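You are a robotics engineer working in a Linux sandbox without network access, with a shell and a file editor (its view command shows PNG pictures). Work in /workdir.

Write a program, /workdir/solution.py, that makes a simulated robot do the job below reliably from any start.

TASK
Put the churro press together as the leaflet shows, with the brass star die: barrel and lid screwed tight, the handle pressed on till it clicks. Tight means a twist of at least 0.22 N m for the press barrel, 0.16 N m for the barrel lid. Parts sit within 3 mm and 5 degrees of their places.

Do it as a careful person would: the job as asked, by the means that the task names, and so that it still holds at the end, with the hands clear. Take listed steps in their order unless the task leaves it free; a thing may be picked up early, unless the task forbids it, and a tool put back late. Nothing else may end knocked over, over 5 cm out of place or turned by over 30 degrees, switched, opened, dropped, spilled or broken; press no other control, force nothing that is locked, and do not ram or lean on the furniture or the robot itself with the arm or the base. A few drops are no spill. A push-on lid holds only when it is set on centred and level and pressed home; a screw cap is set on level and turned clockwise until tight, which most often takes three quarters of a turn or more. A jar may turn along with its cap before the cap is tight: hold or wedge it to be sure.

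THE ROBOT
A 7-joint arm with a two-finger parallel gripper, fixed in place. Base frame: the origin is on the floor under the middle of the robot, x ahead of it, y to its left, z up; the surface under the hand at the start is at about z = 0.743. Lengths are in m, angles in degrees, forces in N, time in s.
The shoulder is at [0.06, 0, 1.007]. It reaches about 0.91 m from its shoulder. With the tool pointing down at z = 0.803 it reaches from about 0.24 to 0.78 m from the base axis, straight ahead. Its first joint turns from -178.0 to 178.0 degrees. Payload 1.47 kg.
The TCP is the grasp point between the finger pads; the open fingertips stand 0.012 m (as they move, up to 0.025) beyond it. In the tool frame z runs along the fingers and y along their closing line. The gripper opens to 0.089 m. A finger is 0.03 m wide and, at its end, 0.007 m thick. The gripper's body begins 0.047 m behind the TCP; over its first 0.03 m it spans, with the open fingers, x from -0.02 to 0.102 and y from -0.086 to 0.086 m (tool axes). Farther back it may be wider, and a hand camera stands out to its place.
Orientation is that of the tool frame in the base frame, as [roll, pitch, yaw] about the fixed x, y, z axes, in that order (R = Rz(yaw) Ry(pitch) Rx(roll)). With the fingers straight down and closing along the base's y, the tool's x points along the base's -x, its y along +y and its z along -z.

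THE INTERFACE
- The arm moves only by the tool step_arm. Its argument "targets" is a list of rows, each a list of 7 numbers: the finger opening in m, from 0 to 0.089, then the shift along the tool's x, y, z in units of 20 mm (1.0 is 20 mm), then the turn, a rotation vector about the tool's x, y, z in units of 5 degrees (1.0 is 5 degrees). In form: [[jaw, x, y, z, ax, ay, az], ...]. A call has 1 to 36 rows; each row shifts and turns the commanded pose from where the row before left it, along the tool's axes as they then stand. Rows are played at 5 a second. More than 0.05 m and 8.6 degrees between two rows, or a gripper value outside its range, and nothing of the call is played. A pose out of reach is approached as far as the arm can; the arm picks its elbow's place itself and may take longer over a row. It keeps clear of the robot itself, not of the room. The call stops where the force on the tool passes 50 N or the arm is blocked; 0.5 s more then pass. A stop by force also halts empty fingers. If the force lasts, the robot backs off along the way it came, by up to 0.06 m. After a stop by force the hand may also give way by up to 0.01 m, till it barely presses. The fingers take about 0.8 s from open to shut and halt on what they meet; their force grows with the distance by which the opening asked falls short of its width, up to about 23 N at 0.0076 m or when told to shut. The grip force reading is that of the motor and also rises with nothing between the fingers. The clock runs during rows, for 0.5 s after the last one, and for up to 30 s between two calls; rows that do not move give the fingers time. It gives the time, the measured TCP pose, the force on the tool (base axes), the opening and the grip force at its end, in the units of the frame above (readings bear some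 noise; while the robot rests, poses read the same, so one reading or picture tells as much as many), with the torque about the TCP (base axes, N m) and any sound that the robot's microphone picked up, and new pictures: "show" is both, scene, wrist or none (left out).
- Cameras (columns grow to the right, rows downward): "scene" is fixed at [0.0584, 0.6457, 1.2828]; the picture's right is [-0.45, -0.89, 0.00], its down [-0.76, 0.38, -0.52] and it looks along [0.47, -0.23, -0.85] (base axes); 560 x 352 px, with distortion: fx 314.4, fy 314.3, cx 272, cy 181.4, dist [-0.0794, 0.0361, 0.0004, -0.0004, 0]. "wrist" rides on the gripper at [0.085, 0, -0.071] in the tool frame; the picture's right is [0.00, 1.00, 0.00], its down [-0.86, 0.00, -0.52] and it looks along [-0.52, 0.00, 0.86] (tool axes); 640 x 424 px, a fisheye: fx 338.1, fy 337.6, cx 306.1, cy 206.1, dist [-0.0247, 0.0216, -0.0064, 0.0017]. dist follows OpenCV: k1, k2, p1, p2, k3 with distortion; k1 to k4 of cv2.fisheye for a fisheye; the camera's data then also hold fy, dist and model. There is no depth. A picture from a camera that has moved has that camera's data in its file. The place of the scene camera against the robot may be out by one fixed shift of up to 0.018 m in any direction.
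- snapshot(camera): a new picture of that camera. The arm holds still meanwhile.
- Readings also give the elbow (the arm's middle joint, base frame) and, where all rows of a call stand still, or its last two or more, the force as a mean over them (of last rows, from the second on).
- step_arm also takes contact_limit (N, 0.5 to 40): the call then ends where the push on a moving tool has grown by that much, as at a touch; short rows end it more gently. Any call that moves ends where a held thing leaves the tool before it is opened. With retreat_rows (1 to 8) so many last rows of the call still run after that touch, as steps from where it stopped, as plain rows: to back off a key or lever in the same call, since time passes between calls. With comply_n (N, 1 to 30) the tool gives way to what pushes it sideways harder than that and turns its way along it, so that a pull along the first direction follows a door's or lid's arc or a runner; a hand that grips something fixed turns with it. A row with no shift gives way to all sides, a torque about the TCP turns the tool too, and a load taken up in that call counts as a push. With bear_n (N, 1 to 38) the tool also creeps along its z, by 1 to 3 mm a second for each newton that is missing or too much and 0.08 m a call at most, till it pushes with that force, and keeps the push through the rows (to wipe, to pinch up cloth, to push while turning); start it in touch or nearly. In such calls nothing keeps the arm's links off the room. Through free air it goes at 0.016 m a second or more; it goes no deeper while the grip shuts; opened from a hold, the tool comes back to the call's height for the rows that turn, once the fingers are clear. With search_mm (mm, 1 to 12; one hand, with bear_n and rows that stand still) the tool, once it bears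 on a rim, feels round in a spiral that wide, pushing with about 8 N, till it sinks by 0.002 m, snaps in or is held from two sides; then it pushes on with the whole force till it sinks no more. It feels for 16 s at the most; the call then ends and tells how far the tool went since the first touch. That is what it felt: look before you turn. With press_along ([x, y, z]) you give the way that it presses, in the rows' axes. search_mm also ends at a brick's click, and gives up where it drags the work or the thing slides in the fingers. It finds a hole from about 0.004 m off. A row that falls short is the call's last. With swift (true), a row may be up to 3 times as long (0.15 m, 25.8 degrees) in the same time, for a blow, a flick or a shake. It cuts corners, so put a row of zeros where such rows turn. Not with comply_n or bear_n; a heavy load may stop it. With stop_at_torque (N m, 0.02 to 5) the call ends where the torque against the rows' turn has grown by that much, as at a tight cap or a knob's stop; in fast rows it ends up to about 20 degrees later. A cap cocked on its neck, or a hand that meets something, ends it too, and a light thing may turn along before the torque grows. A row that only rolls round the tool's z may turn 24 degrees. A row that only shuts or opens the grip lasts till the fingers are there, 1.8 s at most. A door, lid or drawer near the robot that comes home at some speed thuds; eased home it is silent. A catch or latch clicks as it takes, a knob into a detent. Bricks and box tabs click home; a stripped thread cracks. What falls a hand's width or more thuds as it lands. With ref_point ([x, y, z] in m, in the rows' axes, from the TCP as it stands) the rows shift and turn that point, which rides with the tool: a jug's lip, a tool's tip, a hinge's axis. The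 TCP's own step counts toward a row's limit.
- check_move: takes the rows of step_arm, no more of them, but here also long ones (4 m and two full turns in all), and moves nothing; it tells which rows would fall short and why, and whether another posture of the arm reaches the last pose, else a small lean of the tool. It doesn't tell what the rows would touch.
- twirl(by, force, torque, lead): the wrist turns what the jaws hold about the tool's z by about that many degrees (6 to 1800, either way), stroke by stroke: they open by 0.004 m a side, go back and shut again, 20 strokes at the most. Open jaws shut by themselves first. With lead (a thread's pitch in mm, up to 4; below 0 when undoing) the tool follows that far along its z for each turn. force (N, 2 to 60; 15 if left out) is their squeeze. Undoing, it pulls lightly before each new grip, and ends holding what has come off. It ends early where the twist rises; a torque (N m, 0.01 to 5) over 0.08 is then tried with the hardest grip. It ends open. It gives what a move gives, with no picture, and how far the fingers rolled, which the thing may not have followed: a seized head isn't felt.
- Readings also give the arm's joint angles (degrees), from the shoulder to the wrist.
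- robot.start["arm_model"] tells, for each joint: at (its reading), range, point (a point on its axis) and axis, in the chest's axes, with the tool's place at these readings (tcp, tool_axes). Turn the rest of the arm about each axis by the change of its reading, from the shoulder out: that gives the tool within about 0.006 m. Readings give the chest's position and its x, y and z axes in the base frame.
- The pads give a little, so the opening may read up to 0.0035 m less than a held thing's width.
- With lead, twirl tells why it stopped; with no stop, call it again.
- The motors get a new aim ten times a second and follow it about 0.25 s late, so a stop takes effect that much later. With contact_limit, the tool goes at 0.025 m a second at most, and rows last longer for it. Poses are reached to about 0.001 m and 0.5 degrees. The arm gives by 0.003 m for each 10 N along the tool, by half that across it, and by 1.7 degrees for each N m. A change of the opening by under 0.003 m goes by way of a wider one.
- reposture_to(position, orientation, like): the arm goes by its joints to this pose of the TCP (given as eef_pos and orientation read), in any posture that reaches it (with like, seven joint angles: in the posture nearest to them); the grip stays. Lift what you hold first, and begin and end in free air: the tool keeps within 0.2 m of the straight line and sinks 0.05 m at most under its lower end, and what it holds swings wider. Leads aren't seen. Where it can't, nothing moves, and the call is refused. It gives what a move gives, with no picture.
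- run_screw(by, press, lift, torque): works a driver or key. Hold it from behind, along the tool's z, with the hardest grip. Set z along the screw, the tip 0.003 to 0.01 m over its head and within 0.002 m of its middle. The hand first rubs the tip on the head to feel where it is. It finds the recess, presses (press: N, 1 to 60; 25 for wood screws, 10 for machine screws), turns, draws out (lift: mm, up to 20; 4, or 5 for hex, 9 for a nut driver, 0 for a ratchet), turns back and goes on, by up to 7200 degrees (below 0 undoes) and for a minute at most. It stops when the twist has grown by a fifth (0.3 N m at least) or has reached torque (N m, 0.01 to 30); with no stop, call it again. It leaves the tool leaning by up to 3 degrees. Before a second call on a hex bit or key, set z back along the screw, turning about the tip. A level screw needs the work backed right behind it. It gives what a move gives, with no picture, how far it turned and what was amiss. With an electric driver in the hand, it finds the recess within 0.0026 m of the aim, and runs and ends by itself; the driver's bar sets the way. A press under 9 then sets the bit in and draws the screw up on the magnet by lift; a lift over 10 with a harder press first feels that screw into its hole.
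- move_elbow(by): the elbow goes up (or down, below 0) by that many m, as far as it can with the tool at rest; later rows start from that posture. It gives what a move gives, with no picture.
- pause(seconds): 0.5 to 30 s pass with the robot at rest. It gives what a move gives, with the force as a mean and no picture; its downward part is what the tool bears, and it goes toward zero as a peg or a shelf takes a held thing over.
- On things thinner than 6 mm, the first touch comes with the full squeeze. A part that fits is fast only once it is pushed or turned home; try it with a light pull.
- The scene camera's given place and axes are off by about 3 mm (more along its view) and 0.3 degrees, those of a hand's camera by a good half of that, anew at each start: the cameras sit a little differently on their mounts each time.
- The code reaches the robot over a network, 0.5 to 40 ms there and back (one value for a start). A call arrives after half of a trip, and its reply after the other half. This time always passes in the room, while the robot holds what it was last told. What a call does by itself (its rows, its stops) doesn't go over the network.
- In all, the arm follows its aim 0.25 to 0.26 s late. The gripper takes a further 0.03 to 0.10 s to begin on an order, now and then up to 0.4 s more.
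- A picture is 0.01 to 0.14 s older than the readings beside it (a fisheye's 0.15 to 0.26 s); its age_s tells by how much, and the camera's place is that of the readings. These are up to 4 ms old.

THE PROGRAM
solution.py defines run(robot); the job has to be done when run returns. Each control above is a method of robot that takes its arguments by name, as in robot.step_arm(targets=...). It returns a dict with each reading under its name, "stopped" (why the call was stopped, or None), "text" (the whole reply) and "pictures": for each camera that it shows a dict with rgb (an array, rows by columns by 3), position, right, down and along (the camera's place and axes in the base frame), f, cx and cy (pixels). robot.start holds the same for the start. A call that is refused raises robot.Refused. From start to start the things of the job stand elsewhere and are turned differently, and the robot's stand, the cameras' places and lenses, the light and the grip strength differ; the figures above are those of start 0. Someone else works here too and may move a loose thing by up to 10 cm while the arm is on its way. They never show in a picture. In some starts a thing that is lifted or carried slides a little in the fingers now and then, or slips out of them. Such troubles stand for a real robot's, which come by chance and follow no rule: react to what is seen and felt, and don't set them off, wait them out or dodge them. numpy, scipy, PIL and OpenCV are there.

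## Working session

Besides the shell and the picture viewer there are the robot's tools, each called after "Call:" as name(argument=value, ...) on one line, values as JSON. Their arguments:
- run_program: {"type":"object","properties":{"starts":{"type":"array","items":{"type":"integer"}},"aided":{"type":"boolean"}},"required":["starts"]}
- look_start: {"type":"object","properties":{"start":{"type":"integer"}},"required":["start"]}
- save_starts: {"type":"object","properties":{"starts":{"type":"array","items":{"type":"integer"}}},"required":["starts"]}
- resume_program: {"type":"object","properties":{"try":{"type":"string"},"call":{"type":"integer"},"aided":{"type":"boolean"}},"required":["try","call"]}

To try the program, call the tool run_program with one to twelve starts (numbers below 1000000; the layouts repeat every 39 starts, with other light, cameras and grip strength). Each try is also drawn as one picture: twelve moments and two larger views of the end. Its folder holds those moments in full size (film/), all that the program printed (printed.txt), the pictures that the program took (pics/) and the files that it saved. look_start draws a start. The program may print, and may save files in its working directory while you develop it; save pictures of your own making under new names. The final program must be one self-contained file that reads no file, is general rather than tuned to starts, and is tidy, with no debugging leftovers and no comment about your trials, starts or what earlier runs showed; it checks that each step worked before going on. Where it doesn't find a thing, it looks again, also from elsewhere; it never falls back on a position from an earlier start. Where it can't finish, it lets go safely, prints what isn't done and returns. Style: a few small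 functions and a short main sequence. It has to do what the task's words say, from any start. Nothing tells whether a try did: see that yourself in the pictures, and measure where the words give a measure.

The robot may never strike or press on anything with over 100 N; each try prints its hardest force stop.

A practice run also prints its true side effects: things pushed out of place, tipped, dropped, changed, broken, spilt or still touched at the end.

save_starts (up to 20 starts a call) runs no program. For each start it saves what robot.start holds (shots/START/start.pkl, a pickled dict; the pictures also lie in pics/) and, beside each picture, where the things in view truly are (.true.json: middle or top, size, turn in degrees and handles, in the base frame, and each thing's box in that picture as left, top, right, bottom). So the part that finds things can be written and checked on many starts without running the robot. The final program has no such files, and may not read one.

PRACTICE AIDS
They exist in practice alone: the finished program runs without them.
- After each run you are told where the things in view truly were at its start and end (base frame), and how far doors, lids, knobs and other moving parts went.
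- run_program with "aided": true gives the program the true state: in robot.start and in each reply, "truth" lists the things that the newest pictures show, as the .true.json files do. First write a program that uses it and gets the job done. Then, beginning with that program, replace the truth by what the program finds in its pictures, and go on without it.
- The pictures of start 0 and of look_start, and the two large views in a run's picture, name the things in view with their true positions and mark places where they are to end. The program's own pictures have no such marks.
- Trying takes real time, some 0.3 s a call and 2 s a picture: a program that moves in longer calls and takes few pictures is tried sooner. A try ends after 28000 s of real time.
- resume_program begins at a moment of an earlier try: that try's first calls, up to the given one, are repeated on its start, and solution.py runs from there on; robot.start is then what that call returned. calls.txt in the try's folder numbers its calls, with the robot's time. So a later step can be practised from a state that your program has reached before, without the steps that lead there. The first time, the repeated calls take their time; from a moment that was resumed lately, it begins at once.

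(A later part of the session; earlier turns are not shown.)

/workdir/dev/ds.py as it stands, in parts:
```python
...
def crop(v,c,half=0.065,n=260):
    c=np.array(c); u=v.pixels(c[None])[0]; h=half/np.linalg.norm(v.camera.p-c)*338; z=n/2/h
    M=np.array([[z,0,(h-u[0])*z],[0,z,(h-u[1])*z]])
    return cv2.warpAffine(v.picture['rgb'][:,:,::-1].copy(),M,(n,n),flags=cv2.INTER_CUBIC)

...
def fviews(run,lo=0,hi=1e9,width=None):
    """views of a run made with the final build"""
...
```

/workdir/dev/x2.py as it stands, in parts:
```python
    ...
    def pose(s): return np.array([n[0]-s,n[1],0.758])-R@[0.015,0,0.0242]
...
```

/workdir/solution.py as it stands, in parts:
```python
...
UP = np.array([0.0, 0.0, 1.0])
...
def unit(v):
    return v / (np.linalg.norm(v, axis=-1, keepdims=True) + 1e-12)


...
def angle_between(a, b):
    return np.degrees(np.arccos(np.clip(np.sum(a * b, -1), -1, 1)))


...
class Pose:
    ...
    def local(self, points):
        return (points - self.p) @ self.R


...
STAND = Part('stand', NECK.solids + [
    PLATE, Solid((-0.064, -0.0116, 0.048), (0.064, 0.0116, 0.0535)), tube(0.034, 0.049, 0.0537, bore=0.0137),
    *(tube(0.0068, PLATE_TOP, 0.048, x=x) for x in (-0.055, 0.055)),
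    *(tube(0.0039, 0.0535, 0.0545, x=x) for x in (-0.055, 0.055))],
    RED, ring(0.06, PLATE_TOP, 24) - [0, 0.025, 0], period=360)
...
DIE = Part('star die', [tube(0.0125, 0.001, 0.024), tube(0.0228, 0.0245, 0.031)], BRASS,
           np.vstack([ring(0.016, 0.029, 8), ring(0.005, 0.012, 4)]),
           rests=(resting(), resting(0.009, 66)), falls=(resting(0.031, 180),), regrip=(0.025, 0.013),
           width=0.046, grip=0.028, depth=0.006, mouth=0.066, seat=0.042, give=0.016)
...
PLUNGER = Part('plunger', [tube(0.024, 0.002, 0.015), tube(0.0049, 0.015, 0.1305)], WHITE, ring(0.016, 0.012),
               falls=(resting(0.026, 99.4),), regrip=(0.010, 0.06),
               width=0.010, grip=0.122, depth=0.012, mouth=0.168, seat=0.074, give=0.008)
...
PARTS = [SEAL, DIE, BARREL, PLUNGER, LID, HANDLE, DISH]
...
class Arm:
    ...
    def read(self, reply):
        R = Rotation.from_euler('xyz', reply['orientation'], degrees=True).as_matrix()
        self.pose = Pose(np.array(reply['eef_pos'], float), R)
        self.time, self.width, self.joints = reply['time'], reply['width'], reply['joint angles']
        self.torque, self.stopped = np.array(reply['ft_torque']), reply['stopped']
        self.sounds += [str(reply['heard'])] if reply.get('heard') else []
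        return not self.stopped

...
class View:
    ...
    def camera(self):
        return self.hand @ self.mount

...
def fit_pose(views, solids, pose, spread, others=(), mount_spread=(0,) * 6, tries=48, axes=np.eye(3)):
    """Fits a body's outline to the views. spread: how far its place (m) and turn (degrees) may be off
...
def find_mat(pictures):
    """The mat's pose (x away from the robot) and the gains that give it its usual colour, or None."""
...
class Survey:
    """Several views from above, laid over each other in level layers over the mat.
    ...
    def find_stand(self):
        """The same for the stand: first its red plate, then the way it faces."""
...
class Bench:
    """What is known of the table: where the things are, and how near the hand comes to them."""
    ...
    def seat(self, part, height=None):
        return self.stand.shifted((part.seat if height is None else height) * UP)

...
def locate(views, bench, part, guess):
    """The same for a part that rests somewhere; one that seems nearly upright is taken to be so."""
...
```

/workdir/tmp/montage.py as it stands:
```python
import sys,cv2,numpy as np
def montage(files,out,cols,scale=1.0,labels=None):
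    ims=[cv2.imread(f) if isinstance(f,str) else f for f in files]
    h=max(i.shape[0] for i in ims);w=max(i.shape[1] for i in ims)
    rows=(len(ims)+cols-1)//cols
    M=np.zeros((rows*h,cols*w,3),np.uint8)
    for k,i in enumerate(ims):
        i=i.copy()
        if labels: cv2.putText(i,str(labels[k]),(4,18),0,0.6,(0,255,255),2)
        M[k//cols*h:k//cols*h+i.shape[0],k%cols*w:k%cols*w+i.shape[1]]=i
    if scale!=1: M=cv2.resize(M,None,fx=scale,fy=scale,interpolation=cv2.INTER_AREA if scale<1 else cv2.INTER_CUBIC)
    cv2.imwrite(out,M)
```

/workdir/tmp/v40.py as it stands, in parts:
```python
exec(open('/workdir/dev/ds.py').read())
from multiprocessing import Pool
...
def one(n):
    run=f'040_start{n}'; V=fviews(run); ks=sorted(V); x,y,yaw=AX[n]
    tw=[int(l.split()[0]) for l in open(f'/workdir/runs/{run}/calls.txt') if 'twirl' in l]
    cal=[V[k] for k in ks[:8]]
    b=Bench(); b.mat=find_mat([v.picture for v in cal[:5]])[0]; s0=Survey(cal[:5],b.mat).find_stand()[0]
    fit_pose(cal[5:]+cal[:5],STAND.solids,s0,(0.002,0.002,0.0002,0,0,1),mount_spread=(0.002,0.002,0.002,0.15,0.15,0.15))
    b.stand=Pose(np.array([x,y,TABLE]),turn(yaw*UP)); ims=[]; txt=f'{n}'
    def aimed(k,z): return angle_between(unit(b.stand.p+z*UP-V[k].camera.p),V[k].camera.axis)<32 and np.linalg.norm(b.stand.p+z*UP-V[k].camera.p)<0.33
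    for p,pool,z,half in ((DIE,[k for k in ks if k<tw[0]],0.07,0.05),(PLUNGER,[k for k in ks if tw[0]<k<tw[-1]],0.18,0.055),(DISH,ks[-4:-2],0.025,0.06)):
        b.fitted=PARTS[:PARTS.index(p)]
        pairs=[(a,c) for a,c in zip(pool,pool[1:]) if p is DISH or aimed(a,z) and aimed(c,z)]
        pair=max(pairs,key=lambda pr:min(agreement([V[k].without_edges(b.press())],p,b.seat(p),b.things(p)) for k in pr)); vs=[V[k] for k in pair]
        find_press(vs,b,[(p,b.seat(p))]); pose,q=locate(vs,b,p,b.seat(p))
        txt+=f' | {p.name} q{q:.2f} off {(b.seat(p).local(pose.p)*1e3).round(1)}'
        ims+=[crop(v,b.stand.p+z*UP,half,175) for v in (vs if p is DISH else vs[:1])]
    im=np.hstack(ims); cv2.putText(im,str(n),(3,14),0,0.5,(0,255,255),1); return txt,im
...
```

View /workdir/tmp/v40.png

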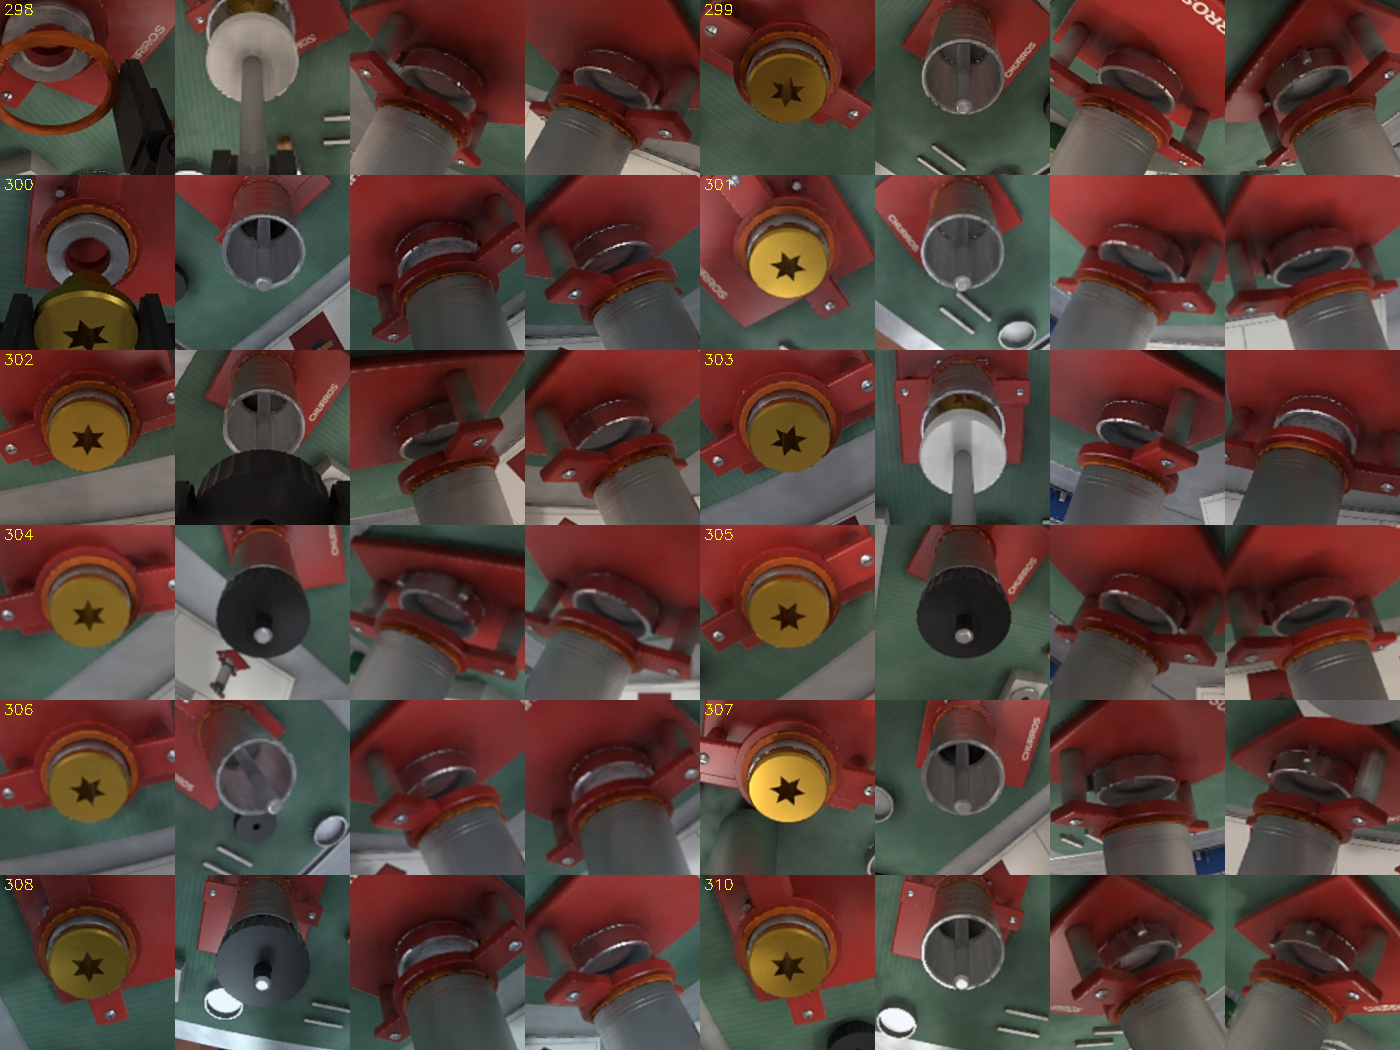

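View /workdir/tmp/a.png

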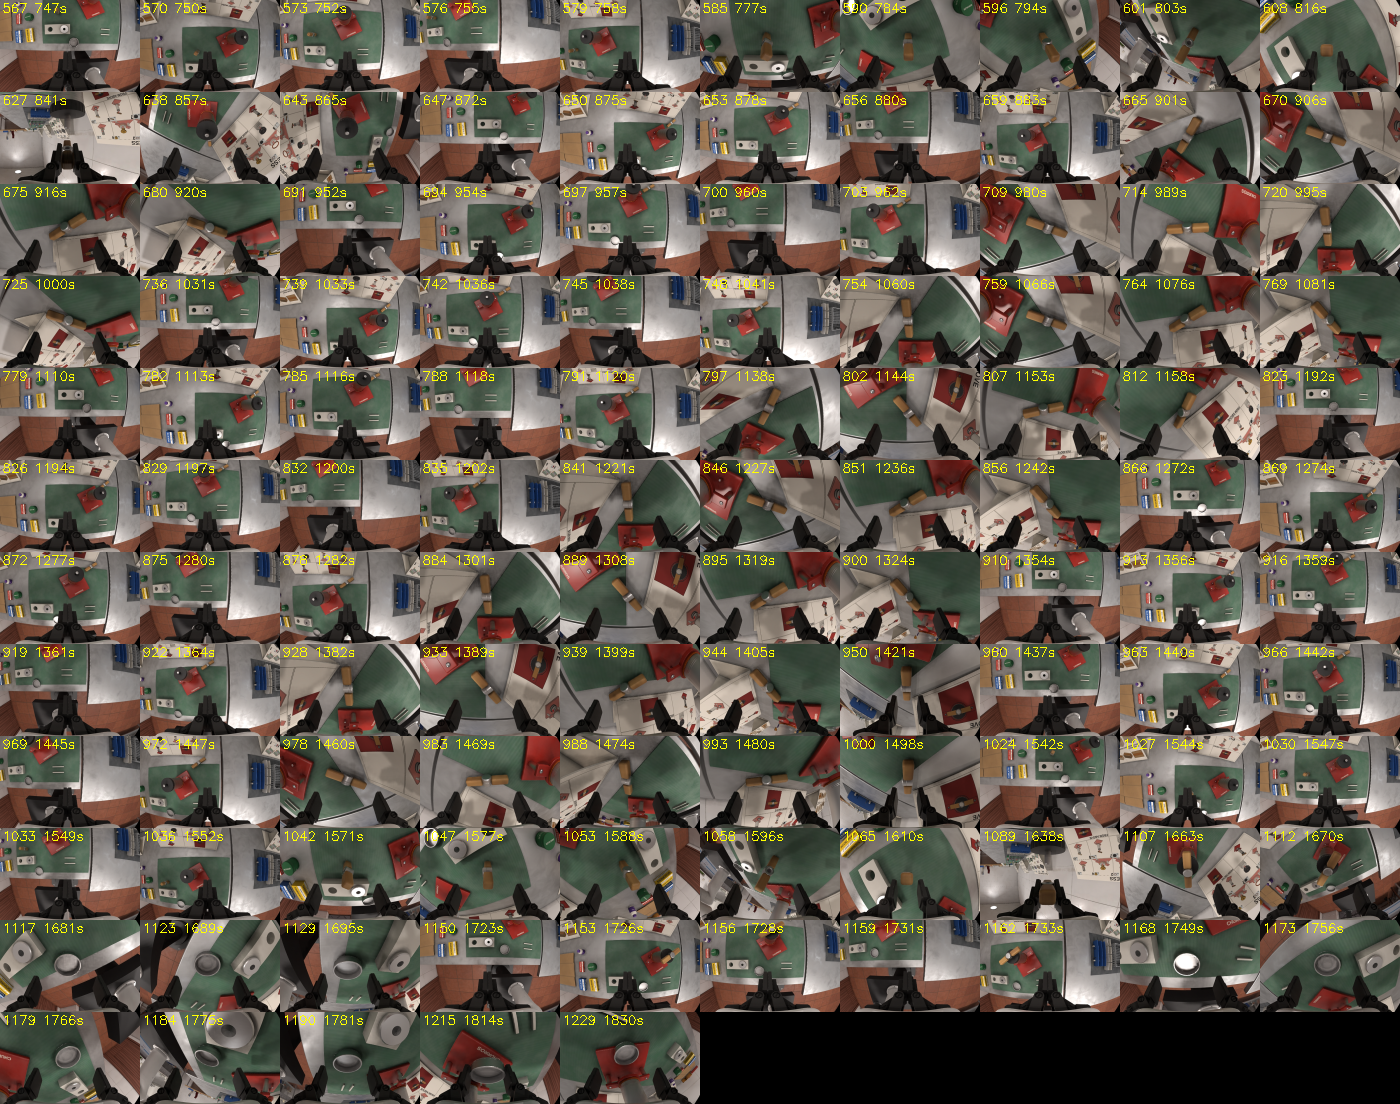

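```bash
cd /workdir; diff solution.py tmp/final_040.py && diff solution.py runs/040_start310/solution.py && echo "solution.py is the tested build"; python tmp/lint.py
cat > tmp/v41.py <<'EOF'
exec(open('/workdir/dev/ds.py').read())
ims=[]
for n in (298,304):
    run=f'040_start{n}'; V=fviews(run); ks=sorted(V); cal=[V[k] for k in ks[:8]]
    tw=[int(l.split()[0]) for l in open(f'/workdir/runs/{run}/calls.txt') if 'twirl' in l]
    b=Bench(); b.mat=find_mat([v.picture for v in cal[:5]])[0]; s0=Survey(cal[:5],b.mat).find_stand()[0]
    b.stand,_=fit_pose(cal[5:]+cal[:5],STAND.solids,s0,(0.002,0.002,0.0002,0,0,1),mount_spread=(0.002,0.002,0.002,0.15,0.15,0.15))
    def aimed(k,z): return angle_between(unit(b.stand.p+z*UP-V[k].camera.p),V[k].camera.axis)<32 and np.linalg.norm(b.stand.p+z*UP-V[k].camera.p)<0.33
    for p,pool,z in ((DIE,[k for k in ks if k<tw[0]],0.07),(PLUNGER,[k for k in ks if tw[0]<k<tw[-1]],0.18)):
        b.fitted=PARTS[:PARTS.index(p)]
        res=[(locate([V[a],V[c]],b,p,b.seat(p)),a,c) for a,c in zip(pool,pool[1:]) if c-a<=6 and aimed(a,z) and aimed(c,z)]
        (pose,q),a,c=max(res,key=lambda r:r[0][1]); print(n,p.name,a,c,round(q,2),(b.seat(p).local(pose.p)*1e3).round(1))
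        ims.append(crop(V[a],b.stand.p+z*UP,0.055,300))
    if n==298:
        for lo in (567,647,691,736,779,823,866,910,960,1024,1150):
            sv=[V[k] for k in ks if lo<=k<=lo+12]; print(lo,Survey(sv,b.mat).find_stand()[0].p)
cv2.imwrite('/workdir/tmp/v41.png',np.hstack(ims))
EOF
OMP_NUM_THREADS=1 timeout 400 python tmp/v41.py
```

```text
solution.py is the tested build
298 star die 163 168 0.74 [ 1.   0.3 -0.3]
298 plunger 350 355 0.52 [ 0.3  0.1 -1.1]
567 [0.5621 0.0595 0.743 ]
647 [0.5621 0.0593 0.743 ]
691 [0.5621 0.0596 0.743 ]
736 [0.5613 0.0599 0.743 ]
779 [0.5613 0.0601 0.743 ]
823 [0.5611 0.0617 0.743 ]
866 [0.5605 0.0617 0.743 ]
910 [0.5604 0.062  0.743 ]
960 [0.5278 0.0535 0.743 ]
1024 [0.5278 0.0534 0.743 ]
1150 [0.5279 0.053  0.743 ]
304 star die 160 166 0.68 [-0.3  0.  -0.7]
304 plunger 326 331 0.37 [ 0.8  0.7 -0.1]
```

View /workdir/tmp/v41.png

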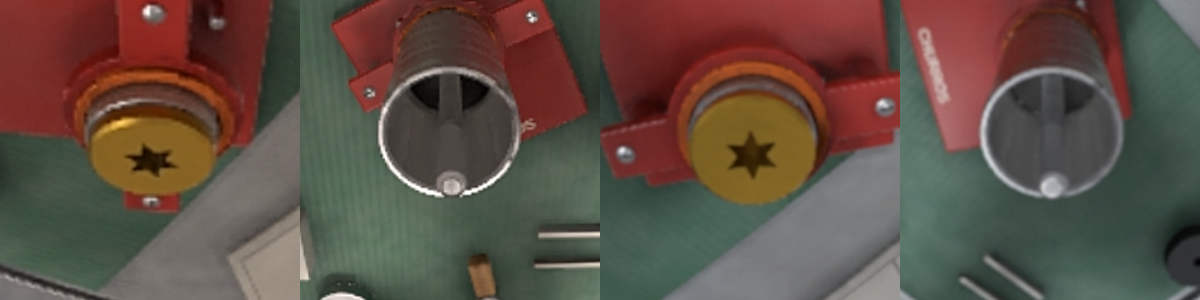

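View /workdir/runs/040_start298/film.png

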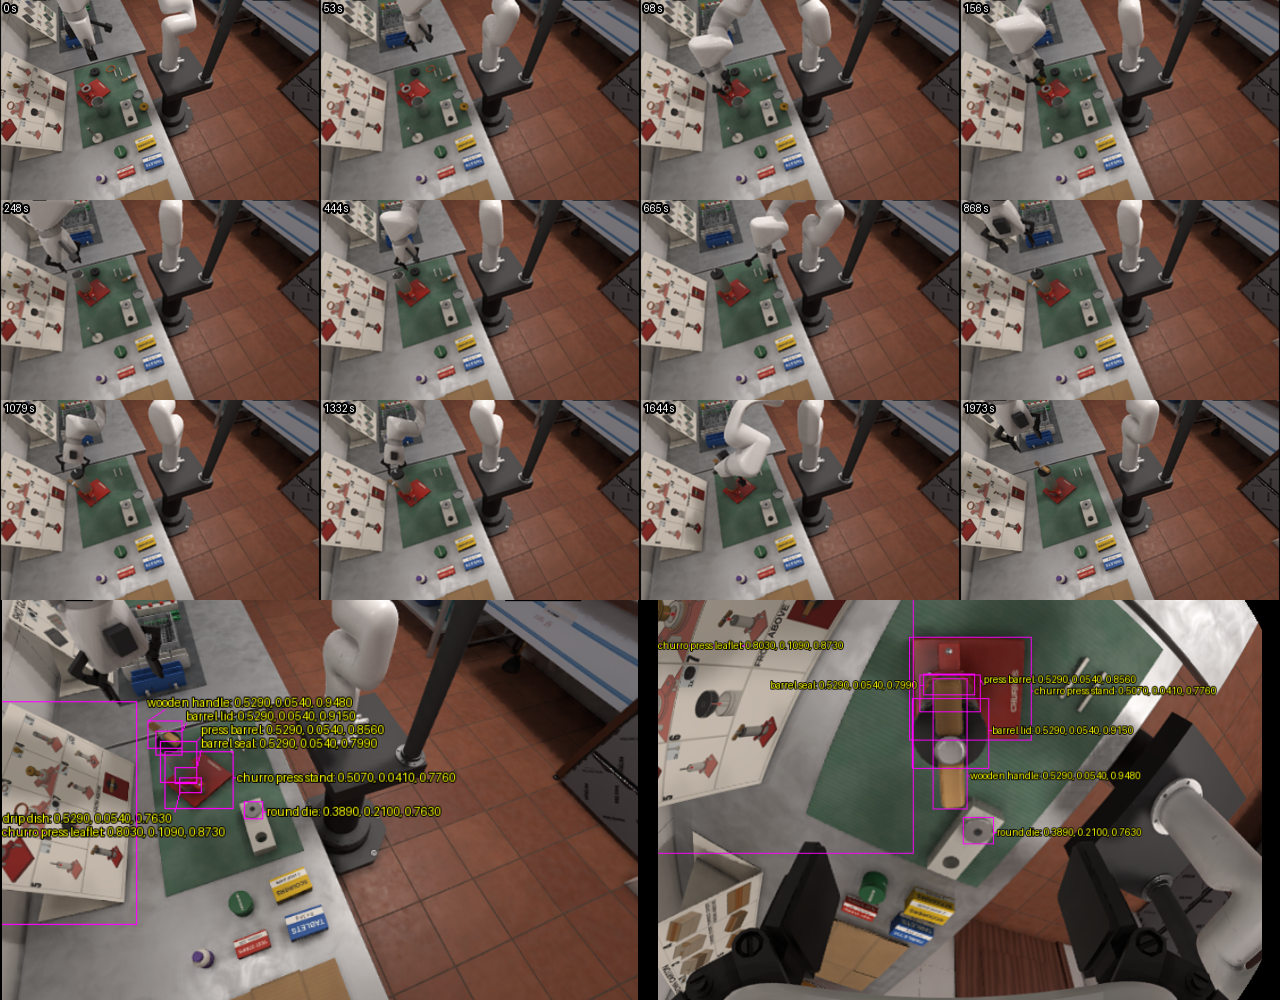

